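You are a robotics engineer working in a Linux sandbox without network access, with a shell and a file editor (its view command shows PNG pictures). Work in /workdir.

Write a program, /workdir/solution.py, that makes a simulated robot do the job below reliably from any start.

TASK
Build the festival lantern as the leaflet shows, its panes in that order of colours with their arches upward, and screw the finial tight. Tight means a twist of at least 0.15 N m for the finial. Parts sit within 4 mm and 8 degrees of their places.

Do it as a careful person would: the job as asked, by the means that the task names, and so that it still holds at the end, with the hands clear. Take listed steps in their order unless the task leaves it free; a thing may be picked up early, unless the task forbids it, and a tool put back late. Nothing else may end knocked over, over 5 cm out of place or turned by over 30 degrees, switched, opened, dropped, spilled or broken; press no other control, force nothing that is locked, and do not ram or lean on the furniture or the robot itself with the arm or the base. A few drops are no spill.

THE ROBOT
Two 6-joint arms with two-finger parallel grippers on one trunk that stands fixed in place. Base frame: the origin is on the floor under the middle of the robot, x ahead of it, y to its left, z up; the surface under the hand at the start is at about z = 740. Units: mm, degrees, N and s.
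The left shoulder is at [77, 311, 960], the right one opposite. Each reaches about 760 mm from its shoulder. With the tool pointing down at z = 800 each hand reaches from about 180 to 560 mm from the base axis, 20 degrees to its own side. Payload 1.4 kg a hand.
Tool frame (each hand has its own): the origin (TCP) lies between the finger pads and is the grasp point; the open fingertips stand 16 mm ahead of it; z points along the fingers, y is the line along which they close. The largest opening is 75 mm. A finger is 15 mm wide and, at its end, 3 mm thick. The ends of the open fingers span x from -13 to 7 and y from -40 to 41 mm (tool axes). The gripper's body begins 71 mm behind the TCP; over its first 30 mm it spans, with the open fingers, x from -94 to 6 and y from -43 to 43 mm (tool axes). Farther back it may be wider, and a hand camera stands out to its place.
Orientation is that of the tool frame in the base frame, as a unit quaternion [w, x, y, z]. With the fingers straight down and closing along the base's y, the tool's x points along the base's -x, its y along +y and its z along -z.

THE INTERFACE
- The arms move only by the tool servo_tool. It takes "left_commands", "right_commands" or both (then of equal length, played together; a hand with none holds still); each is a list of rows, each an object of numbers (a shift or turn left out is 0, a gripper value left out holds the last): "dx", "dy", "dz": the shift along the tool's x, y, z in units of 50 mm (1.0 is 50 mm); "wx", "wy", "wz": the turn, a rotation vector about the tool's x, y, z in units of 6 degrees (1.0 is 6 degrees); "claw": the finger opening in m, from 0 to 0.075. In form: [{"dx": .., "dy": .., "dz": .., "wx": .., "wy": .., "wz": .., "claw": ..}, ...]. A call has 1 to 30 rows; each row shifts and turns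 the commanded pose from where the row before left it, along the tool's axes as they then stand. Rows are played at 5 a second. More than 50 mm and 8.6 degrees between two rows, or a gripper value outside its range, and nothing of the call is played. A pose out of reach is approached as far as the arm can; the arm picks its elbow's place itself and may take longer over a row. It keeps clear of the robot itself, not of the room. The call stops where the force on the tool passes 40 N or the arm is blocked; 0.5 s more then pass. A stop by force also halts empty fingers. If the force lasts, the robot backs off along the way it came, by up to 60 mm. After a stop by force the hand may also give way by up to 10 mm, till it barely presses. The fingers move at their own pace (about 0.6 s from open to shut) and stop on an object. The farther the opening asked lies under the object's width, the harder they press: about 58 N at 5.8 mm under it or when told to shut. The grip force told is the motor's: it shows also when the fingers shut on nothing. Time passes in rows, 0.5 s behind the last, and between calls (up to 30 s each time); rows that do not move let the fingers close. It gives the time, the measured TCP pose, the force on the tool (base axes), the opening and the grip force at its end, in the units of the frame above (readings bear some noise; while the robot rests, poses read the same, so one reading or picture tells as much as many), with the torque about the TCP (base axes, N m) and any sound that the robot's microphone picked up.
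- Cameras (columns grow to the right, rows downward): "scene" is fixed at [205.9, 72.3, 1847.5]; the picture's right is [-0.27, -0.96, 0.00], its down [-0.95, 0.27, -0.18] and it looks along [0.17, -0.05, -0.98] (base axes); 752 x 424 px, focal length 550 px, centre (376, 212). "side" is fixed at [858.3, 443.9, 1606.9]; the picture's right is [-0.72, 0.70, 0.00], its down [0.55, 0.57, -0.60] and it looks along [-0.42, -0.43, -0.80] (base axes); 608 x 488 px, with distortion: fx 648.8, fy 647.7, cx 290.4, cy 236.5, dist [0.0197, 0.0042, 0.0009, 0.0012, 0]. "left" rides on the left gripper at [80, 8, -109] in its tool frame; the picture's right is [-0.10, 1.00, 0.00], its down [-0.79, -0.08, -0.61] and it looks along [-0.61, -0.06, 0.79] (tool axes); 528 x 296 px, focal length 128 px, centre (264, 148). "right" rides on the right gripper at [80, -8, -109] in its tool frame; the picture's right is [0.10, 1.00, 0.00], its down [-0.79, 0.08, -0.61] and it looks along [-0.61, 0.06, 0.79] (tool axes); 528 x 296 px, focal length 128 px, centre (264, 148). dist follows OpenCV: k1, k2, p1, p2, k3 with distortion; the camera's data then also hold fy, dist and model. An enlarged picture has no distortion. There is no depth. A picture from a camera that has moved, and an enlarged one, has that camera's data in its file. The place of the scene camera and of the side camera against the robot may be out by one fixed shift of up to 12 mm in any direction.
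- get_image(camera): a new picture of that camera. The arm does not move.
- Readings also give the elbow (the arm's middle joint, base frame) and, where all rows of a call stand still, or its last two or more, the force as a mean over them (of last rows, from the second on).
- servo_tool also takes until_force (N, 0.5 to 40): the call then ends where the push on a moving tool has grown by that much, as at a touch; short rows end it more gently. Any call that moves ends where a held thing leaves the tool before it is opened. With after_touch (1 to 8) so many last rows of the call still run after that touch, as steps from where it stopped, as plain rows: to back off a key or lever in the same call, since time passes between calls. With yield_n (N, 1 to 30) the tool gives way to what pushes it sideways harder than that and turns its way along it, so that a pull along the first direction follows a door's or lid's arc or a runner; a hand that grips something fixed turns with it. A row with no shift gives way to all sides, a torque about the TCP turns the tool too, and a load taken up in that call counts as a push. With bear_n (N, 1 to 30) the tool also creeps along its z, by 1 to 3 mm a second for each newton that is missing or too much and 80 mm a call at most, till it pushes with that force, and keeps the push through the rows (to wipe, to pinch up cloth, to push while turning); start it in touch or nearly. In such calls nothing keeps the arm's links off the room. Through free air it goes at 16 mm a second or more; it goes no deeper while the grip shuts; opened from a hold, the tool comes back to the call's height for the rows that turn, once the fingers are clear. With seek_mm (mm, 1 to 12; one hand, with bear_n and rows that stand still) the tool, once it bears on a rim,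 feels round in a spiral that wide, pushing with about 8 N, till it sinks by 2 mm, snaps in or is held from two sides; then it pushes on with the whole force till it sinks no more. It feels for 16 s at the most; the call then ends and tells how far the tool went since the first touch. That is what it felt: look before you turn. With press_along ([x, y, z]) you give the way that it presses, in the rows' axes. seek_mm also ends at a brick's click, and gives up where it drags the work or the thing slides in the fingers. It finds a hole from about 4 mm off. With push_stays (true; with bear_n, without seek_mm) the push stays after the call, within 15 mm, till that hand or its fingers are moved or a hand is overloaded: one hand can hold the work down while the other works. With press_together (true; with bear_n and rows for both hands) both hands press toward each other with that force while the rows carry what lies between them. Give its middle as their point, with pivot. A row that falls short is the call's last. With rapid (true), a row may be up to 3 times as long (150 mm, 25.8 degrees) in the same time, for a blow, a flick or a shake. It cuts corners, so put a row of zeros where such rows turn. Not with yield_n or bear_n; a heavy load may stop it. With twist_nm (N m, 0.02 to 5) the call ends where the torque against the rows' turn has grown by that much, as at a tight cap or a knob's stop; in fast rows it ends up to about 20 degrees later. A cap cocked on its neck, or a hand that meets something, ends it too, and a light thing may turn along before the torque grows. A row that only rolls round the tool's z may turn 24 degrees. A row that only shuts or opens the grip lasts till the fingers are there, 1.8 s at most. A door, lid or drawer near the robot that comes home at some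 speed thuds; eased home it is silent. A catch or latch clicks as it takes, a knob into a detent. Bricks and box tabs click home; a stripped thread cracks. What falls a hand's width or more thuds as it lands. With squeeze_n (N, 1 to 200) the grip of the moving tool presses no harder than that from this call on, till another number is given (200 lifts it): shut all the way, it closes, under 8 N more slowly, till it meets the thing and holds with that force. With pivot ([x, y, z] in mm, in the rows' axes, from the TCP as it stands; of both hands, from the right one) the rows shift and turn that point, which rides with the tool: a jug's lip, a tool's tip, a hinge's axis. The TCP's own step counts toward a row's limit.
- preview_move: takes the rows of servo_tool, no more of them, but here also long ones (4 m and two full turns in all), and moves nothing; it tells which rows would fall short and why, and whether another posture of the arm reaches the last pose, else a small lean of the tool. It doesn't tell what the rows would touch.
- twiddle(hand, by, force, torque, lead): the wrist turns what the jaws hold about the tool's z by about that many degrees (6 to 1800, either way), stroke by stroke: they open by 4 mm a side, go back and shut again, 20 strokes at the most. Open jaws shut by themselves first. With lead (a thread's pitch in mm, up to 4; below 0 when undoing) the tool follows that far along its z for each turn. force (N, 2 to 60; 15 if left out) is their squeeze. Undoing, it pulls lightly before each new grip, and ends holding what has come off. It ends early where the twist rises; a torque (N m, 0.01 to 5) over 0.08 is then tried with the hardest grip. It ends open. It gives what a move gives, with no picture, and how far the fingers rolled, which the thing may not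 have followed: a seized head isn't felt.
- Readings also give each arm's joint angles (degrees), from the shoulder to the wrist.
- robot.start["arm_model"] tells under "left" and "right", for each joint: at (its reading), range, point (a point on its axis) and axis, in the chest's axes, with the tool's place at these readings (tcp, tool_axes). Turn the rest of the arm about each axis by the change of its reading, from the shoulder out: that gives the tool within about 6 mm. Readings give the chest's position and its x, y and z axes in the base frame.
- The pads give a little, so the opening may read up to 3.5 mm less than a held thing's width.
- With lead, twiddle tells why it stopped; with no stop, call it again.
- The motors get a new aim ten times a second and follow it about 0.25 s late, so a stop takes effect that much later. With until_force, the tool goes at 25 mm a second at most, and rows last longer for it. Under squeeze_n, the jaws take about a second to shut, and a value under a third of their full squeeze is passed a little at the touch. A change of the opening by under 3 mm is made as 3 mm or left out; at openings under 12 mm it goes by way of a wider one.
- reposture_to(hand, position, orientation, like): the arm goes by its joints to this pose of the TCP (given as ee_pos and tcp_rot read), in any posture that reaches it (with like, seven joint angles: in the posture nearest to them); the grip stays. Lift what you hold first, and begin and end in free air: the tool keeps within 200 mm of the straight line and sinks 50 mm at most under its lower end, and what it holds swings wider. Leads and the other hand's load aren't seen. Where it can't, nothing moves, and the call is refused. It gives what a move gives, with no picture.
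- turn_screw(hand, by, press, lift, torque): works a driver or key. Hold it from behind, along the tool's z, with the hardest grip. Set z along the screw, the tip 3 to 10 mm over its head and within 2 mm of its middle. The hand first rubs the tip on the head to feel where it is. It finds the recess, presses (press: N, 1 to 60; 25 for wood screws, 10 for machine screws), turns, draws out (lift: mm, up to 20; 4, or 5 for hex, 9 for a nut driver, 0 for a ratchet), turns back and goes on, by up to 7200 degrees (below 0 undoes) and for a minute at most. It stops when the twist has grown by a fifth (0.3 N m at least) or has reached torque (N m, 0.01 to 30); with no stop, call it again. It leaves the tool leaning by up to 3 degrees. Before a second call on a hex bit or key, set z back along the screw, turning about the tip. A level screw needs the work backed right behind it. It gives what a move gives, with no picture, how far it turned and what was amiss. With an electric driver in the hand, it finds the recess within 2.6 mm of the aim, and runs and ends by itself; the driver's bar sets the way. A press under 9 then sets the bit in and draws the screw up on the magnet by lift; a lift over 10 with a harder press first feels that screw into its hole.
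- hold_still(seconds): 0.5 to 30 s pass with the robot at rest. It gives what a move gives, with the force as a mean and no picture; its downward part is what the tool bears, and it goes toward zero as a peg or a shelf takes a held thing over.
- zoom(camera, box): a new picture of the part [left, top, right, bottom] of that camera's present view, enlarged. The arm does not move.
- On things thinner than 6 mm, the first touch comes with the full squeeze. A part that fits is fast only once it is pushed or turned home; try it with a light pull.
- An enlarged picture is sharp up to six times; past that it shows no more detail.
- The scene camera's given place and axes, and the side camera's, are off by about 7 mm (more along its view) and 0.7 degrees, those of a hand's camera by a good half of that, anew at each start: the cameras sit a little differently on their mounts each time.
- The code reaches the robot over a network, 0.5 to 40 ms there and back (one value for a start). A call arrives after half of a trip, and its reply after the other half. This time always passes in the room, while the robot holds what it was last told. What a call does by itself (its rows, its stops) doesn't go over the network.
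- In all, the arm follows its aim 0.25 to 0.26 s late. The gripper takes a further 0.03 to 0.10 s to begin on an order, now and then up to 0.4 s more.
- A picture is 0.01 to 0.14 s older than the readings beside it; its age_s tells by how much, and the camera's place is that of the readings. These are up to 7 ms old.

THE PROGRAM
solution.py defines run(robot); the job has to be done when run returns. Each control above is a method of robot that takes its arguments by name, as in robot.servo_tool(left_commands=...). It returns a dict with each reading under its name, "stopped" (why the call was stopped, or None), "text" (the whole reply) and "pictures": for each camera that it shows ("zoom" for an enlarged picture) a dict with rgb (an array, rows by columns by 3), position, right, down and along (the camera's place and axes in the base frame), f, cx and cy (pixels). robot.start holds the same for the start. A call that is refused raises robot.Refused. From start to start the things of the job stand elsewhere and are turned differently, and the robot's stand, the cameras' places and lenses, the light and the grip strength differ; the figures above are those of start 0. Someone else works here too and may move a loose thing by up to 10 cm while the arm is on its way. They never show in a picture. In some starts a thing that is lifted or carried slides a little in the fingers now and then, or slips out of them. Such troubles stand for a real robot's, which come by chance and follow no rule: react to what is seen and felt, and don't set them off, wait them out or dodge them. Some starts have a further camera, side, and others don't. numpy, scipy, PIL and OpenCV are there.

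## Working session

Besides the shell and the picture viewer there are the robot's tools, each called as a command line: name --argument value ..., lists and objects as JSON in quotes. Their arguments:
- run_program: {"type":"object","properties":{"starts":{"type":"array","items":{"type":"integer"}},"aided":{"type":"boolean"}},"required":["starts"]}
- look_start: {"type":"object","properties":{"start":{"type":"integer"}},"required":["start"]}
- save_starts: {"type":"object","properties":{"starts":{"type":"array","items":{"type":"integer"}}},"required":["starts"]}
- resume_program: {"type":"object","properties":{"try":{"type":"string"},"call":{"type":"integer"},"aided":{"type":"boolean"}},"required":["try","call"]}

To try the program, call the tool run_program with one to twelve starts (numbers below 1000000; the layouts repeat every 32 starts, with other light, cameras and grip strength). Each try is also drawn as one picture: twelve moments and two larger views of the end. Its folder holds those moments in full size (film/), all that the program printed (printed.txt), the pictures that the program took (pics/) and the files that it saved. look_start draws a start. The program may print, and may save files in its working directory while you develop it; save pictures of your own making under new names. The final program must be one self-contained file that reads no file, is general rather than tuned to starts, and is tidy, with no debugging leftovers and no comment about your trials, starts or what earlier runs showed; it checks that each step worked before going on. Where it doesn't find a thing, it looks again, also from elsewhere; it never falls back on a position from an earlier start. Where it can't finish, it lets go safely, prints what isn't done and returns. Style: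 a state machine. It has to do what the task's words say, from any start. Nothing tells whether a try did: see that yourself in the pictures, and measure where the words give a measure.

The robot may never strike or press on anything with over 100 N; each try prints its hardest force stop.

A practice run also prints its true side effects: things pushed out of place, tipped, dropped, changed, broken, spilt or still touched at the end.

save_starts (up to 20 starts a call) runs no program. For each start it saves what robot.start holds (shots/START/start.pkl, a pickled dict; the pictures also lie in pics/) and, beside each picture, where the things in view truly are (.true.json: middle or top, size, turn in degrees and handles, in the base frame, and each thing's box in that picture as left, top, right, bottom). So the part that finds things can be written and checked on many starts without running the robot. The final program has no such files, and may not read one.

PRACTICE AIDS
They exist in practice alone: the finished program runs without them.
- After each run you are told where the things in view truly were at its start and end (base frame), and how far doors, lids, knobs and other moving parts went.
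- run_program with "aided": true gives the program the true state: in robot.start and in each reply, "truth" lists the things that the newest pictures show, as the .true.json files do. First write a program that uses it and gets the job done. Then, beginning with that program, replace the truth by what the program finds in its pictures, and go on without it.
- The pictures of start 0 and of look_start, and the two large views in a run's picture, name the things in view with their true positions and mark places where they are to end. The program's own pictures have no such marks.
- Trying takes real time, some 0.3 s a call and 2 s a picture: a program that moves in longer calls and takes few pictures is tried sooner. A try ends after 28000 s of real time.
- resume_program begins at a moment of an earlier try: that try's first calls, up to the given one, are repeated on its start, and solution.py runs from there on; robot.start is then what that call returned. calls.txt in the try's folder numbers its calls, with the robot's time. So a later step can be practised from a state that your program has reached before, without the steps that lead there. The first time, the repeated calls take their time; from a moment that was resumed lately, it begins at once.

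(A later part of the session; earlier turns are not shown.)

```bash
cd /workdir && wc -l src/* && cat build.sh
```

```text
   20 src/a_head.py
   95 src/b2_colours.py
  103 src/b_geom.py
  154 src/c_solids.py
  189 src/d_vision.py
   83 src/e_kit.py
   56 src/f_linkage.py
  209 src/g_find.py
  207 src/h_arm.py
   75 src/i_room.py
  268 src/j_plan.py
  441 src/k_job.py
 1900 total
#!/bin/bash
# build.sh [extra files | checkpoint.pkl]: dev build ; build.sh final : final build
cd /workdir
if [ "$1" = final ]; then cat $(ls src/*.py | LC_ALL=C sort) > solution.py; else
cat $(ls src/*.py | LC_ALL=C sort) devlog.py > solution.py
for f in "$@"; do case $f in *.pkl) echo "_CK = '$(base64 -w0 $f)'" >> solution.py;; *) cat $f >> solution.py;; esac; done
fi
python3 -m py_compile solution.py && wc -l solution.py
```

```bash
cd /workdir && cat src/k_job*
```

```text
# ---------------------------------------------------------------------------- the job

class State(enum.Enum):
    SURVEY, CHOOSE, PLAN, FETCH, CARRY, FIT, RELEASE, CHECK, SCREW, RECOVER, SEARCH, FINISH, GIVE_UP, END = range(14)


@dataclasses.dataclass(eq=False)
class Step:
    """What the leaflet asks for at one spot, and the part that sits there."""
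    name: str
    spot: Spot
    part: Part = None


def leaflet(room, shoulder):
    """The steps in the leaflet's order. Among pillars and among panes, those farthest from a shoulder come first."""
    def far_first(steps):
        return sorted(steps, key=lambda step: -norm(step.spot.T[:2, 3] - shoulder[:2]))

    base, kit = room.base, {part.name: part for part in room.parts}
    pillars = [Step('pillar', Spot(pose(polar(SOCKET_RADIUS, angle, FLOOR_Z)), 12, 0.2, base)) for angle in range(30, 360, 60)]
    panes = [Step(PANE_COLOURS[angle // 60 % 3], Spot(spun(angle, polar(SLOT_RADIUS, angle, FLOOR_Z)), 12, 0.4, base,
                                                      [[15 * UP, polar(aside, angle, 19)] for aside in (18, -18)]))
             for angle in range(0, 360, 60)]
    return [Step('holder', Spot(pose(FLOOR_Z * UP), 4.4, 0.5, base)),
            Step('candle', Spot(pose(8 * UP), 8, 0.5, kit['holder'])),
            *far_first(pillars), *far_first(panes),
            Step('ring', Spot(pose(106 * UP), 16, 1.5, base)),
            Step('dome', Spot(pose(5 * UP), 7, 1.2, kit['ring'])),
            Step('bead', Spot(pose(68 * UP), 22, 0.4, kit['dome'])),
            Step('finial', Spot(pose(90 * UP), 0, 0.3, kit['dome']))]


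class Job:
    LOOSE = ('dome', 'ring', 'candle', 'holder', 'bead', 'finial')
    PATIENCE = 9    # how many setbacks one step may have
    witness = None

    def __init__(self, robot):
        self.robot = robot
        self.arms = [Arm(robot, side) for side in ('left', 'right')]
        self.overhead = Eye(robot, 'scene')
        self.room = self.steps = self.step = self.part = self.arm = self.take = self.put = self.asides = None
        self.setbacks = self.misfits = 0

    def run(self, state=State.SURVEY):
        while state is not State.END:
            try:
                state = getattr(self, state.name.lower())()
            except (Setback, self.robot.Refused) as setback:
                print(f'Setback: {setback}')
                self.setbacks += 1
                state = State.END if state is State.GIVE_UP else State.RECOVER if self.setbacks <= self.PATIENCE else State.GIVE_UP

    # looking

    def scene(self, *without):
        return self.room.scene(*without) + [body for arm in self.arms for body in (arm.tool, arm.eye.body)]

    def onlookers(self, arm, point):
        """The arms whose cameras have a near view of a point: this one, and the other if it watches the lantern."""
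        return [arm] + [self.witness] * (self.witness not in (None, arm) and norm(point[:2]) < 130)

    def observe(self, arm, focus, radius, parts=None, coarse=False, wobble=1.0):
        """Looks through the hands' cameras, and corrects the poses of the hands and of some parts."""
        parts, base = parts or {}, self.room.base
        doubt, scene, onlookers = arm.doubt(wobble), self.scene(), self.onlookers(arm, focus)
        marks = self.room.fixtures + [part for part in self.room.parts if part.steady and part not in parts]
        views = [arm.eye.look()] + [each.eye.zoom(focus, radius) for each in onlookers]
        pixels = math.sqrt(np.trace(doubt[:3, :3])) + 3 * math.sqrt(np.trace(doubt[3:, 3:]))
        Match(views[:1], scene, {arm.tool: doubt}, [each for each in (24, 16, 10, 6) if each < 3 * pixels] + [4], marks)
        if coarse:
            Match(views[1:], scene, parts, [20, 14, 9], list(parts), 4.0)
        if Match(views[:1], scene, {base: [1, 1, 0.01, 0.01, 0.01, 1]}, [4], [base]).support()[1] < 0.6:
            Match(views[:1], scene, {base: [15, 15, 0.01, 0.01, 0.01, 8]}, [24, 16, 10, 6, 4], [base])
        free = {arm.tool: doubt, base: [0.5, 0.5, 0.01, 0.01, 0.01, 0.3], **parts}
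        free.update({each.tool: [0.2, 0.2, 0.2, 0.04, 0.04, 0.04] for each in onlookers[1:]})
        match = Match(views, scene, free, [7, 5, 4], marks + list(parts))
        arm.learn(arm.tool.T, match.doubt(arm.tool))
        return views, match

    def calibrate(self, arm):
        """Finds where a hand's camera sits, from the fingertips, and gets a first idea of the arm's faults."""
        for place, tilt, swing in (((370, 200, 960), 25, 0), ((400, 130, 930), 35, 25), ((380, 200, 920), 15, -20)):
            self.travel(arm, self.posture(arm, place, tilt, swing), 50)
            if not arm.ready:
                self.observe(arm, arm.tool.T[:3, 3], 100)
                tips = Body('fingertips', arm.tool.solids[2::3], parent=arm.tool)
                view = arm.eye.zoom(carry(arm.tool.T, [-10, 0, 0]), 42)
                Match([view], self.scene(), {arm.eye.body: [3.5, 3.5, 3.5, 0.35, 0.35, 0.35]},
                      [24, 16, 10, 6, 4], [tips], 3.0)
                arm.forget()
                arm.ready = True
            self.observe(arm, np.zeros(3), 110)

    def sight(self, part, shift):
        """Looks at a resting part that may be off by so much."""
        arm, eye = self.arm, self.arm.eye.body.world[:3, 3]
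        if part.steady:
            doubt = part.doubt((0.25, 0.25, 0.1), 0.6, about=np.zeros(3))
        elif not part.perched and abs(part.height_over_ground(part.T)) < 4:
            doubt = part.doubt((shift, shift, 0.25), 0.15 if shift < 3 and part.level() else 2 * shift, 2.5 * shift)
            part.land(eye)
        else:
            doubt = part.doubt((shift, shift, min(shift, 2) / 2), 2 * shift, 2.5 * shift)
        _, match = self.observe(arm, part.centre, part.radius + 22 + 3 * shift, {part: doubt}, shift >= 3)
        if not match.shows(part):
            raise Setback(f'the {part.name} is not where it was')

    def watch(self, wobble=1.0):
        """Looks at the part in the hand, and at what it goes onto. Gives its shift from its seat."""
        arm, part, bearer, before = self.arm, self.part, self.put.spot.parent, self.part.T
        onlookers = self.onlookers(arm, part.centre)
        parts = {part: part.doubt_in_hand(1.2 * len(onlookers))}
        if isinstance(bearer, Part) and norm(part.world[:3, 3] - self.put.seat[:3, 3]) < 60:
            parts[bearer] = bearer.doubt((0.5, 0.5, 0.1), 0.1)
        _, match = self.observe(arm, part.world[:3, 3], max(40, 0.8 * part.radius + 15), parts, wobble=wobble)
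        if not arm.grips(self.put.grip.width):
            raise Setback(f'the {part.name} has left the fingers')
        edge_on = self.put.grip.width < 10 and len(onlookers) == 1
        if not edge_on and (match.support(part)[1] < 0.6 or part.slide_from(before) > 2):
            views, seen = [each.eye.zoom(part.centre, part.radius + 25) for each in onlookers], part.T
            poses = [PADS @ from_step([0, 0, 0, 0, angle, 0]) @ inverse(PADS) @ shifted(before, -down * arm.tool.T[2, :3])
                     for down in (0, 6) for angle in (0, -9, 9, -18, 18, -28, 28, -40, 40)]
            if not find_among(views, part, self.scene(part), [seen] + poses, lambda: part.doubt_in_hand(3)):
                raise Setback(f'the {part.name} is not to be seen in the hand')
            if part.slide_from(before) > 7:
                raise Setback(f'the {part.name} has slid in the fingers')
        return part.world[:3, 3] - self.put.seat[:3, 3]

    def lift(self):
        """How high the highest point of the held part's foot is over its seat."""
        height = self.watch(2)[2]
        return height + self.part.half_width * norm(self.part.world[:2, 2])

    def overview(self):
        for arm in self.arms:
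            self.park(arm)
        self.overhead.look()
        return [self.overhead.zoom((-40, y, 20), 225) for y in (230, -60, -350)]

    # moving

    def posture(self, arm, place, tilt, swing=0):
        """The joint angles for a place in the robot's frame (on the arm's own side), with the hand tilted outward."""
        place = np.multiply(place, [1, arm.outward, 1])
        rotation = turn([0, 0, heading(place - arm.linkage.root) - swing * arm.outward]) @ DOWN @ turn([0, -tilt, 0])
        return arm.linkage.solve(pose(place, rotation)) + arm.faults[:6]

    def partner(self, arm):
        return self.arms[arm is self.arms[0]]

    def travel(self, arm, joints, gap=None):
        way = route(self.room, arm, joints, arm.gap if gap is None else max(gap, arm.gap))
        if arm is self.arm and self.witness and arm.distance(way, self.witness) < ELBOW_ROOM:
            self.park(self.witness)
        arm.follow(way, gap)

    def park(self, arm):
        joints = self.posture(arm, (190, 500, 1000), 0)
        if arm is self.witness:
            self.witness = None
        if np.abs(joints - arm.joints).max() > 6:
            self.travel(arm, joints)

    def employ(self, arm):
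        """Makes an arm the one that works."""
        for each in self.arms:
            if not each.ready:
                self.park(self.partner(each))
                self.calibrate(each)
        if arm is not self.arm:
            self.park(self.partner(arm))
            self.arm, self.witness = arm, None

    def post_witness(self):
        """Brings the other hand's camera to where it sees the work from the side."""
        other = self.partner(self.arm)
        joints = None if self.witness else lookout(self.room, other, self.arm)
        if joints is not None:
            self.travel(other, joints, 75)
            for wobble in (3, 1):
                self.observe(other, np.zeros(3), 110, wobble=wobble)
            self.witness = other

    def bring(self, shift, free=True):
        """Moves the held part to a shift from its seat. The hand turns only where that is worth it."""
        arm, goal = self.arm, shifted(self.put.seat, shift)
        if not free or apart(goal, self.part.world)[1] < 0.8:
            arm.glide(shifted(arm.tool.T, (goal - self.part.world)[:3, 3]), 4, free)
        else:
            arm.glide(goal @ inverse(self.part.T), 4, free)

    def steer(self, shift, within):
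        """Brings the held part to a shift from its seat, and corrects it by sight."""
        for _ in range(7):
            self.bring(shift)
            off = self.watch(2) - shift
            if norm(off[:2]) < within and abs(off[2]) < 2:
                break

    def restance(self, stance, spot, grip=None):
        stance = Planner(self.room, self.arms, self.part).stance(stance.arm, grip or stance.grip, spot)
        if not stance:
            raise Setback(f'the hand has no room for the {self.part.name}')
        return stance

    def source(self, part):
        """The spot that a part is taken from."""
        spot = self.step.spot
        if norm(part.world[:3, 3] - spot.world[:3, 3]) < spot.mouth + 5:
            return Spot(part.world, spot.mouth, ways=spot.ways if spot.slot else None)
        return Spot(part.world, 12 if part.name in PANE_COLOURS + ('pillar',) else 0)

    def holding(self):
        """The grip as it truly is."""
        return dataclasses.replace(self.put.grip, T=inverse(self.part.T))

    # the states

    def survey(self):
        eye, seen = self.overhead, self.overhead.body.T
        eye.body.T = inverse(find_board(eye.look(), 749)) @ seen
        self.settle_board(seen)
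        views = self.overview()
        Match([eye.wide], self.room.scene(), {eye.body: [25, 25, 25, 1.5, 1.5, 1.5]}, [14, 8, 5])
        Match(views, self.room.scene(), {eye.body: [10, 10, 10, 0.6, 0.6, 0.6]}, [6, 4])
        self.settle_board(seen)
        for T in PANE_STANDS:
            panes = [Part(colour, T, True) for colour in PANE_COLOURS]
            self.room.parts.append(max(panes, key=lambda pane: evidence(views[0], pane, self.room.fixtures)[0]))
        for name in self.LOOSE:
            part = Part(name)
            if not find_part(views, part, self.room.scene(), (-240, -620), (175, 440)):
                raise Setback(f'the {name} is not to be seen')
            self.room.parts.append(part)
        self.steps = leaflet(self.room, carry(self.arms[0].foot, self.arms[0].linkage.root))
        return State.CHOOSE

    def settle_board(self, seen):
        board = seen @ inverse(self.overhead.body.T)
        board = spun(heading(board[:3, 0]), board[:3, 3])
        self.room = Room(board)
        self.room.parts = [Part('pillar', T, True) for T in PILLAR_STANDS]
        for arm in self.arms:
            arm.board = board
            arm.locate()

    def choose(self):
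        step = next((step for step in self.steps if step.part is None), None)
        if step is not self.step:
            self.step, self.part, self.setbacks, self.misfits = step, None, 0, 0
            self.asides = itertools.cycle((0, 0, 1.2, -1.2, 2.2, -2.2))
        return State.PLAN if step else State.FINISH

    def plan(self):
        goal = self.step.spot
        if self.arm and self.arm.load:
            held = dataclasses.replace(self.put, grip=self.holding(), cost=0.0)
            _, _, put = Planner(self.room, self.arms, self.part).transfer([held], goal, self.misfits < 2)
            if not put:
                raise Setback(f'the {self.part.name} cannot be put anywhere as it is held')
            self.put = put
            return State.CARRY
        used = [step.part for step in self.steps]
        parts = [self.part] if self.part else [part for part in self.room.parts if part.name == self.step.name and part not in used]
        best = (np.inf, None, None)
        for part in sorted(parts, key=lambda part: part.T[0, 3] + 0.1 * part.T[1, 3])[:2]:
            planner = Planner(self.room, self.arms, part)
            plan = planner.transfer(planner.holds(self.source(part)), goal)
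            if plan[0] < best[0] - 1:
                best, self.part = plan, part
        if not best[1]:
            raise Setback(f'no hand can bring the {self.step.name} to its place')
        _, self.take, self.put = best
        self.misfits = 0
        return State.FETCH

    def fetch(self):
        arm, part, grip = self.take.arm, self.part, self.take.grip
        self.employ(arm)
        near = arm.joints_for(shifted(self.take.tool, self.take.back))
        above = raised(arm, near, 40)
        self.travel(arm, near if above is None else above, self.take.opening)
        self.sight(part, 5)
        if not part.steady:
            self.sight(part, 2)
        take = self.take = self.restance(self.take, self.source(part))
        self.travel(arm, arm.joints_for(shifted(take.tool, take.back)))
        hold = take.likeness @ grip.T
        self.sight(part, 1.5)
        for _ in range(6):
            arm.glide(part.world @ hold)
            self.sight(part, 1)
            off = to_step(inverse(part.world @ hold) @ arm.tool.T)
            if abs(off[1]) < 0.8 and norm(off[:3]) < (1.1 if grip.short else 1.8):
                break
        arm.shut(grip.squeeze)
        if not arm.grips(grip.width):
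            arm.open(take.opening)
            arm.glide(shifted(arm.tool.T, take.back))
            raise Setback(f'the fingers have missed the {part.name}')
        nominal = inverse(PADS) @ inverse(hold)
        part.attach(arm.tool)
        slide = to_step(inverse(PADS) @ part.T @ inverse(nominal)) * [1, 0, 1, 0, 1, 0]
        part.T = PADS @ from_step(slide) @ nominal
        arm.load, part.steady, part.perched = part, False, False
        start = arm.tool.T
        for shift in take.way:
            arm.glide(shifted(start, shift), 5, shift is take.way[-1])
        self.watch()
        return State.CARRY

    def carry(self):
        put = self.put = self.restance(self.put, self.put.spot, self.holding())
        self.travel(self.arm, self.arm.joints_for(shifted(put.tool, put.way[-1])))
        if put.spot.parent:
            self.post_witness()
        self.watch()
        return State.FIT

    def fit(self):
        put, mouth = self.put, self.put.spot.mouth
        if put.spot.slot:
            self.steer(put.way[-1], 1.0)
        trial = max(mouth - 4, put.short)
        for _ in range(6):
            aside = next(self.asides) if mouth else 0
            sight = unit((self.part.world - self.arm.eye.body.world)[:3, 3] * [1, 1, 0])
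            self.steer(put.way[0] + aside * sight, 0.9 if put.spot.parent or mouth else 3)
            if not mouth:
                break
            self.bring(trial * UP + aside * sight, False)
            if self.lift() < (trial + mouth) / 2 + 0.4:
                break
        else:
            self.misfits += 1
            raise Setback(f'the {self.part.name} does not go in')
        if not put.short:
            self.bring(-1.8 * UP, False)
            if self.lift() > 2.8:
                self.misfits += 1
                raise Setback(f'the {self.part.name} does not go home')
        return State.RELEASE

    def straighten(self):
        """Stands a seated pillar upright, for one that is let go leaning rocks and may jump from its socket."""
        arm, part = self.arm, self.part
        for _ in range(6):
            seat, held = self.put.seat[:3, 3], carry(part.world, 70 * UP)
            part.attach(None)
            part.T = pose(seat, swing_onto(part.T[:3, 2], held - seat) @ part.T[:3, :3])
            self.observe(arm, part.centre, part.radius + 10, {part: part.doubt((0.25, 0.25, 0.15), 2, 0.1, np.zeros(3))}, wobble=2)
            lean = part.T[:3, 2] * [1, 1, 0]
            part.attach(arm.tool)
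            if norm(lean) < math.radians(0.75):
                break
            arm.glide(shifted(arm.tool.T, -70 * lean - 1.8 * UP), 4, False)

    def release(self):
        arm, part, put = self.arm, self.part, self.put
        if part.name == 'finial' and put.spot is self.step.spot:
            return State.SCREW
        if part.name == 'pillar' and put.spot.mouth:
            self.straighten()
        arm.load = None
        part.attach(None)
        part.T = put.spot.world @ put.likeness
        arm.open(put.opening)
        arm.glide(shifted(arm.tool.T, put.back), 8)
        return State.CHECK

    def check(self):
        arm, part, put = self.arm, self.part, self.put
        if not put.spot.mouth:
            self.sight(part, 4)
            return State.PLAN
        _, match = self.observe(arm, part.centre, part.radius + 20, {part: part.doubt((1, 1, 2), 4)}, wobble=3)
        far, angle = apart(put.seat, part.T)[0], angle_between(put.seat[:3, 2], part.T[:3, 2])
        if not match.shows(part) or far > 3.5 + put.spot.play or angle > 4:
            raise Setback(f'the {part.name} does not sit in its place')
        part.T, play = put.seat, put.spot.play
        self.observe(arm, part.centre, part.radius + 20, {part: part.doubt((play, play, 0.1), 0.15, 1, np.zeros(3))})
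        part.steady = True
        if put.spot is not self.step.spot:
            return State.PLAN
        part.attach(put.spot.parent)
        self.step.part = part
        return State.CHOOSE

    def screw(self):
        return State.END

    def recover(self):
        arm, part = self.arm, self.part
        if not self.steps:
            return State.SURVEY
        if not arm or not part:
            return State.CHOOSE
        if arm.load and not arm.grips(self.put.grip.width):
            arm.load = None
            part.attach(None)
            part.T = part.resting(part.centre, part.T[:3, :3])
        elif arm.load:
            off = part.world[:3, 3] - self.put.seat[:3, 3]
            if norm(off[:2]) < 10 and off[2] < self.put.way[-1][2]:
                start = shifted(arm.tool.T, -off[2] * UP)
                for shift in self.put.way:
                    arm.glide(shifted(start, shift), 5, False)
            return State.PLAN
        return State.SEARCH

    def search(self):
        arm, part = self.arm, self.part
        others, last = self.room.scene(part), part.T
        part.steady = False
        views, _ = self.observe(arm, part.centre, part.radius + 35)
        poses = [pose(last[:3, 3] + up * UP, turn(polar(lean, angle)) @ last[:3, :3])
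                 for up, lean in ((0, 0), (8, 0), (3, 9), (5, 18)) for angle in range(0, 360, 45 if lean else 360)]
        if find_among(views[1:], part, self.scene(part), poses, lambda: part.doubt((3, 3, 1.5), 6)):
            part.perched = True
            return State.PLAN
        part.T, part.perched = last, False
        if find_part(self.overview(), part, others, (-240, -620), (175, 440)):
            return State.PLAN
        raise Setback(f'the {part.name} is not to be seen')

    def finish(self):
        for arm in self.arms:
            self.park(arm)
        return State.END

    def give_up(self):
        print('Not done:', ', '.join(step.name for step in self.steps or [] if step.part is None))
        return State.END


def run(robot):
    Job(robot).run()
```

```bash
cd /workdir && cat src/j_plan.py src/i_room.py
```

```text
# ---------------------------------------------------------------------------- planning

DOWN = np.diag([-1.0, 1.0, -1.0])   # fingers down, the camera toward the robot


@dataclasses.dataclass(frozen=True, eq=False)
class Grip:
    """A way to hold a part."""
    T: np.ndarray           # the tool's pose in the part's frame
    width: float
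    cost: float
    squeeze: float = 30.0
    spare: float = 16.0     # how much wider than the part the fingers open to take it
    short: float = 0.0      # how far above its seat a pane has to be let go, for the pillars are in the way


def pinch(point, tilt, pad, spin=0):
    """The tool's pose that puts a place (x, z) of the pads on a point. A positive tilt lowers the camera's side."""
    rotation = turn([0, 0, spin]) @ DOWN @ turn([0, -tilt, 0])
    return pose(point - rotation @ [pad[0], 0, pad[1]], rotation)


@functools.cache
def grips_for(name):
    def fan(point, reach, width, tilts=range(-140, 141, 10), spin=0, cost=0.0, **more):
        point = point * UP if np.isscalar(point) else np.array(point)
        return [Grip(pinch(point, tilt, (0.8, reach), spin), width, cost + min(abs(tilt) / 45, 2) ** 2, **more)
                for tilt in tilts]

    if name in PANE_COLOURS:
        faces = [grip for aside, tilts in ((0, range(-30, 31, 10)), (8, range(25, 46, 5)), (14, range(40, 56, 5)))
                 for grip in fan((0, aside, 79), 12, 4, tilts, 90, aside / 8, spare=14.0)]
        edges = [Grip(pinch((0, 0, 86 - EDGE_HOLD), tilt, (5.7 if tilt > 0 else -4.0, 16)), 47, 3 + abs(tilt) / 45,
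                      squeeze=15.0, spare=12.0, short=EDGE_HOLD + 5.5) for tilt in (-45, -35, 25, 35, 45, 55)]
        return faces + edges + fan(60, 15, 47, cost=15.0, squeeze=20.0, spare=12.0)
    return {
        'holder': fan(11, 12, 46, spare=18.0),
        'candle': fan(22, 10, 38, spare=18.0),
        'pillar': fan(74, 6, 14.4) + fan(60, 13.5, 14.4, cost=3.0),
        'ring': [grip for spin in (90, 270) for grip in fan((58.4, 0, 7.5), 13.5, 25.2, range(-45, 46, 5), spin, squeeze=45.0)],
        'dome': fan(63, 12, 17.6, range(-60, 61, 5), squeeze=45.0),
        'bead': fan(8.5, 12.5, 25.2, range(-140, 141, 5)),
        'finial': fan(8, 12.5, 25.5, range(-140, 141, 5), squeeze=40.0),
    }[name]


EDGE_HOLD = 4.5     # how much of a pane's side edges the fingertips take


@functools.cache
def likenesses(name):
    """The turns about its own axis that leave a part looking the same."""
    return np.array([spun(angle) for angle in range(0, 360, 180 if name in PANE_COLOURS else 60 if name == 'ring' else 10)])


class Spot(Body):
    """Where a part rests or is to rest.

    mouth is how far it goes into what takes it, and play how far it can lie off the middle there.
    Each way lists shifts by which it can come and go.
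    """

    def __init__(self, T, mouth=0.0, play=0.3, parent=None, ways=None):
        super().__init__('spot', (), T, parent)
        self.mouth, self.play, self.slot = mouth, play, ways is not None
        self.ways = ways or [[(mouth + 3) * UP, (mouth + 20) * UP]]


@dataclasses.dataclass(frozen=True, eq=False)
class Stance:
    """How a hand holds a part at a spot."""
    arm: Arm
    grip: Grip
    spot: Spot
    likeness: np.ndarray    # how the part is turned on the spot
    way: list               # the shifts by which it comes and goes
    back: np.ndarray        # the shift by which the open hand comes and goes
    cost: float

    @property
    def seat(self):
        return self.spot.world @ self.likeness

    @property
    def tool(self):
        return self.seat @ self.grip.T

    @property
    def short(self):
        return self.grip.short * self.spot.slot

    @property
    def opening(self):
        """How wide the fingers open there."""
        return min(75.0, self.grip.width + (EASE if self.short else self.grip.spare))


class Planner:
    """Finds hands, grips and stances for one part, among the other things as they stand."""

    LEAST_MARGIN = 3.0

    def __init__(self, room, arms, part):
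        self.room, self.arms, self.part = room, arms, part
        self.obstacles = room.obstacles(part)

    def reachable(self, arm, grip, spot):
        """The stances that the joints allow, with the cost of their postures; the cheapest first."""
        turns = likenesses(self.part.name)
        tools = spot.world @ turns @ grip.T
        tools[:, 2, 3] += grip.short * spot.slot
        tips = tools[:, None, :3, 3] + HAND_CORNERS @ tools[:, :3, :3].swapaxes(1, 2)
        above = (tips[..., 2] - ground(tips)).min(1) > 0.3
        turns, tools = turns[above], tools[above]
        if not len(turns):
            return []
        backs = 32 * unit(UP - tools[:, :3, 2])
        found = []
        for way in spot.ways:
            poses = np.repeat(tools[None], len(way) + 2, 0)
            poses[1, :, :3, 3] += backs
            poses[2:, :, :3, 3] += np.array(way)[:, None] - grip.short * spot.slot * UP
            joints = arm.joints_for(poses)
            margin = arm.margin(joints).min(0)
            cost = 30 / np.maximum(margin, 1) + ((joints[0, :, 4] - 90) / 45) ** 2 + (joints[0, :, 5] / 90) ** 2
            found += [(Stance(arm, grip, spot, turns[i], way, backs[i], cost[i]), joints[:, i])
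                      for i in np.flatnonzero(margin > self.LEAST_MARGIN)]
        return sorted(found, key=lambda each: each[0].cost)

    def crowding(self, stance, joints):
        """The cost of how near to other things a stance brings the hand."""
        shut, wide = round(stance.grip.width), round(stance.opening)
        checks = [(joints[0], shut), (joints[0], shut if stance.short else wide), (joints[1], wide)]
        least = Room.FAR
        for posture, gap in checks + [(posture, shut) for posture in joints[2:]]:
            below, around = self.room.clearance(stance.arm, posture, [Bulk.of_hand(gap)], self.obstacles)
            least = min(least, around)
            if below < 0.3 or least < 0.5:
                return np.inf
        return 60 / (least + 1) - 60 / (Room.FAR + 1)

    def stance(self, arm, grip, spot, limit=np.inf):
        """The cheapest stance of a hand with a grip at a spot; None if there is none under the limit."""
        best = None
        for stance, joints in self.reachable(arm, grip, spot)[:14]:
            if stance.cost >= limit:
                break
            cost = stance.cost + self.crowding(stance, joints)
            if cost < limit:
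                best, limit = dataclasses.replace(stance, cost=cost), cost
        return best

    def holds(self, spot):
        """The best stance at a spot for each hand and grip that has one."""
        stances = [self.stance(arm, grip, spot) for arm in self.arms for grip in grips_for(self.part.name)]
        return sorted(filter(None, stances), key=lambda stance: stance.cost + stance.grip.cost)

    def link(self, holds, spot, limit=np.inf):
        """The cheapest way to have the part at a spot in one of these holds, as (cost, hold, stance at the spot)."""
        best = (limit, None, None)
        for hold in holds:
            cost = hold.cost + hold.grip.cost
            other = self.stance(hold.arm, hold.grip, spot, best[0] - cost)
            if other:
                best = (cost + other.cost, hold, other)
        return best

    def rests(self):
        """Free spots where the part can be set down, the handiest first."""
        part, spots = self.part, []
        stands = PILLAR_STANDS if part.name == 'pillar' else PANE_STANDS if part.name in PANE_COLOURS else []
        others = [other for other in self.room.parts if other is not part]
        spots += [Spot(T, 12) for T in stands if all(norm(other.world[:3, 3] - T[:3, 3]) > 30 for other in others)]
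        places = np.mgrid[-165:90:35, -370:380:37].reshape(2, -1).T
        free = np.linalg.norm(places[:, None] - self.obstacles[::5, :2], axis=2).min(1) - part.radius
        handy = np.abs(places[:, 1]) / 6 + np.abs(carry(self.arms[0].board, np.c_[places, 0 * free])[:, 0] - 390)
        chosen = []
        for i in np.argsort(handy - 2 * np.minimum(free, 70)):
            inside = (places[i] - part.radius > MAT_LOW).all() and (places[i] + part.radius < MAT_HIGH).all()
            if inside and free[i] > 22 and len(chosen) < 6 and all(norm(places[i] - other) > 60 for other in chosen):
                chosen.append(places[i])
        rotations = [] if stands else [UPRIGHT]
        if part.world[2, 2] < 0.5 and part.name not in ('ring', 'dome'):
            rotations += [turn([0, 0, angle]) @ LYING for angle in range(0, 360, 30)]
        return spots + [Spot(part.resting(place, rotation)) for place in chosen for rotation in rotations]

    def transfer(self, takes, goal, direct=True):
        """The next move that brings the part to its goal, at once or by way of a rest: (cost, take, put)."""
        best = self.link(takes, goal) if direct else (np.inf, None, None)
        source = self.part.world
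        puts = self.holds(goal) if takes and best[0] > DETOUR else []
        for rest in self.rests() if puts else []:
            if apart(rest.T, source)[0] > 25 or angle_between(rest.T[:3, 2], source[:3, 2]) > 15:
                cost, take, put = self.link(takes, rest, best[0] - DETOUR)
                if take:
                    more, onward, _ = self.link(puts, rest, best[0] - DETOUR / 2 - cost)
                    if onward:
                        best = (cost + more + DETOUR / 2, take, put)
        return best


DETOUR = 32.0       # from this cost on, a rest on the way is considered
ELBOW_ROOM = 140.0  # how far the two arms keep apart, from middle to middle
EASE = 3.0          # how much the fingers open to let go in a narrow place
HAND_CORNERS = np.array([(x, y, z) for x, z in ((6.7, 16), (-5, 16), (-94, -60), (108, -102), (108, -140)) for y in (-4, 4)])


def raised(arm, joints, height):
    """The joint angles that put the hand so much higher, leaning outward no more than its reach asks; or None."""
    T = shifted(arm.pose_at(joints), height * UP)
    axis = unit(np.cross(T[:3, 3] - carry(arm.foot, arm.linkage.root), UP))
    options = arm.joints_for(np.array([pose(T[:3, 3], turn(axis * lean) @ T[:3, :3]) for lean in range(0, 70, 2)]))
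    enough = np.flatnonzero(arm.margin(options) >= min(5.0, arm.margin(joints)))
    return options[enough[0]] if len(enough) else None


def divided(arm, a, b, pace):
    """Joint angles from a to b, so close that the hand moves no more than pace from one to the next."""
    poses = [arm.pose_at(joints) for joints in np.linspace(a, b, 7)]
    fastest = max(max(far, 4.2 * angle) for far, angle in map(apart, poses, poses[1:]))
    return list(np.linspace(a, b, math.ceil(6 * fastest / pace + 1e-6) + 1)[1:])


def route(room, arm, goal, gap):
    """A free way for an arm to these joint angles: up, across and down, as a list of joint angles for each row."""
    bulks = [Bulk.of_hand(round(gap))] + ([Bulk.of_load(arm.load)] if arm.load else [])
    obstacles = room.obstacles()

    def clearance(joints):
        return min(room.clearance(arm, joints, bulks, obstacles))

    def ladder(foot):
        rungs = [(foot, clearance(foot))]
        for height in range(20, 260, 20):
            rung = raised(arm, foot, height)
            if rung is None or np.abs(rung - rungs[-1][0]).max() > 30 or clearance(rung) < min(rungs[0][1] - 1.5, 1.0):
                break
            rungs.append((rung, clearance(rung)))
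        return rungs

    up, down = ladder(arm.joints), ladder(goal)
    for need in (15, 8, 3):
        for i, j in sorted(itertools.product(range(len(up)), range(len(down))), key=sum):
            if min(up[i][1], down[j][1]) < need:
                continue
            across = divided(arm, up[i][0], down[j][0], 10.0)
            if all(clearance(across[k]) >= need for k in np.argsort(np.arange(len(across)) * 0.618 % 1)):
                legs = [(a[0], b[0], min(a[1], b[1])) for rungs in (up[:i + 1], down[j::-1]) for a, b in zip(rungs, rungs[1:])]
                way = [divided(arm, a, b, np.clip(1.5 * room_left, 7, 22)) for a, b, room_left in legs]
                way.insert(i, [up[i][0]] + divided(arm, up[i][0], down[j][0], 1.5 * need + 5) + [down[j][0]])
                return sum(way, [])
    raise Setback(f'no free way for the {arm.side} arm')


def lookout(room, arm, worker):
    """Joint angles from which an arm's camera sees the lantern, clear of the arm that works there; or None."""
    home = heading(carry(arm.foot, arm.linkage.root))
    bulks, obstacles = [Bulk.of_hand(75)], room.obstacles()
    for far, aside, tilt in itertools.product((320, 370, 430), (15, 0, 30, 45, 60), (25, 15, 35)):
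        azimuth = home - aside * arm.outward
        rotation = turn([0, 0, azimuth + 180]) @ DOWN @ turn([0, -tilt, 0])
        joints = arm.joints_for(pose(polar(far, azimuth, 260) - rotation @ arm.eye.body.T[:3, 3], rotation))
        if (arm.margin(joints) > 5 and arm.distance([joints], worker) > ELBOW_ROOM + 30
                and min(room.clearance(arm, joints, bulks, obstacles)) > 20):
            return joints
    return None


# ---------------------------------------------------------------------------- what is in the way

class Bulk:
    """The room that a hand takes up at one opening, with what it holds, in the tool's frame."""

    def __init__(self, hulls):
        self.skin = np.concatenate([hull.skin(7.0) for hull in hulls])
        self.low, self.high = self.skin.min(0), self.skin.max(0)
        self.hulls = hulls

    @staticmethod
    @functools.cache
    def of_hand(gap):
        camera = box((70, -25, -140), (108, 25, -102))
        stalk = Hull(np.r_[camera, box((-20, -20, -150), (-10, 20, -105))], 'finger')
        return Bulk(hand_solids(gap) + [stalk])

    @staticmethod
    def of_load(part):
        low, high = part.skin.min(0), part.skin.max(0)
        if part.name in PANE_COLOURS:
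            corners = box(low, high)
        else:
            corners = [polar(1.035 * high[1], angle, z) for angle in range(0, 360, 30) for z in (low[2], high[2])]
        return Bulk([Hull(carry(part.T, corners), 'other')])

    def distance(self, points, limit):
        points = points[((points > self.low - limit) & (points < self.high + limit)).all(1)]
        return min([limit] + [distance_to(hull, points) for hull in self.hulls])


def distance_to(hull, points):
    return (hull.planes[:, :3] @ points.T + hull.planes[:, 3:]).max(0).min(initial=np.inf)


class Room:
    """The things round the robot, as far as they are known."""

    FAR = 25.0

    def __init__(self, board):
        self.fixtures, self.parts = fixtures(), []
        _, mat, self.base, stands = self.fixtures
        self.fittings, self.stands = (np.concatenate([solid.skin(3.0) for solid in solids])
                                      for solids in (self.base.solids[1:], stands.solids))
        table = box((-400, -1000, -60), (600, 1000, TABLE_Z))
        leaflet = [(x + 0.35 * z, y, z) for x in (160, 400) for y in (-300, 330) for z in (TABLE_Z, 330)]
        chest = carry(inverse(board), box((-100, -450, 600), (163, 450, 853)))
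        self.floors = [Hull(table, 'table'), mat.solids[0]]
        shoulders = [carry(inverse(board), [polar(67, angle, z) + [60, y, 0] for angle in range(0, 360, 30) for z in (600, 1000)])
                     for y in (-300, 300)]
        self.walls = [Hull(corners, 'other') for corners in [leaflet, chest] + shoulders]

    def scene(self, *without):
        return self.fixtures + [part for part in self.parts if part not in without]

    def obstacles(self, *without):
        parts = [part for part in self.parts if part not in without and (part.parent is None or part.rides_on(self.base))]
        return np.concatenate([self.stands, carry(self.base.T, self.fittings)] + [carry(part.world, part.skin) for part in parts])

    def clearance(self, arm, joints, bulks, obstacles):
        """How far a hand, its load and its wrist are from the ground, and from all other things."""
        T, links = arm.bones(joints)
        skin = carry(T, np.concatenate([bulk.skin for bulk in bulks]))
        obstacles = obstacles[np.abs(obstacles - T[:3, 3]).max(1) < 330]
        local = carry(inverse(T), obstacles)
        high = obstacles[obstacles[:, 2] > links[:, 2].min() - 70][::3]
        around = [bulk.distance(local, self.FAR) for bulk in bulks]
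        around += [min(distance_to(wall, skin) - 4, distance_to(wall, links) - 42) for wall in self.walls]
        around.append(np.linalg.norm(high[:, None] - links, axis=2).min(initial=np.inf) - 42)
        below = [distance_to(floor, skin) for floor in self.floors]
        below.append(distance_to(self.base.solids[0], carry(inverse(self.base.T), skin)))
        return min(self.FAR, *below), min(around)
```

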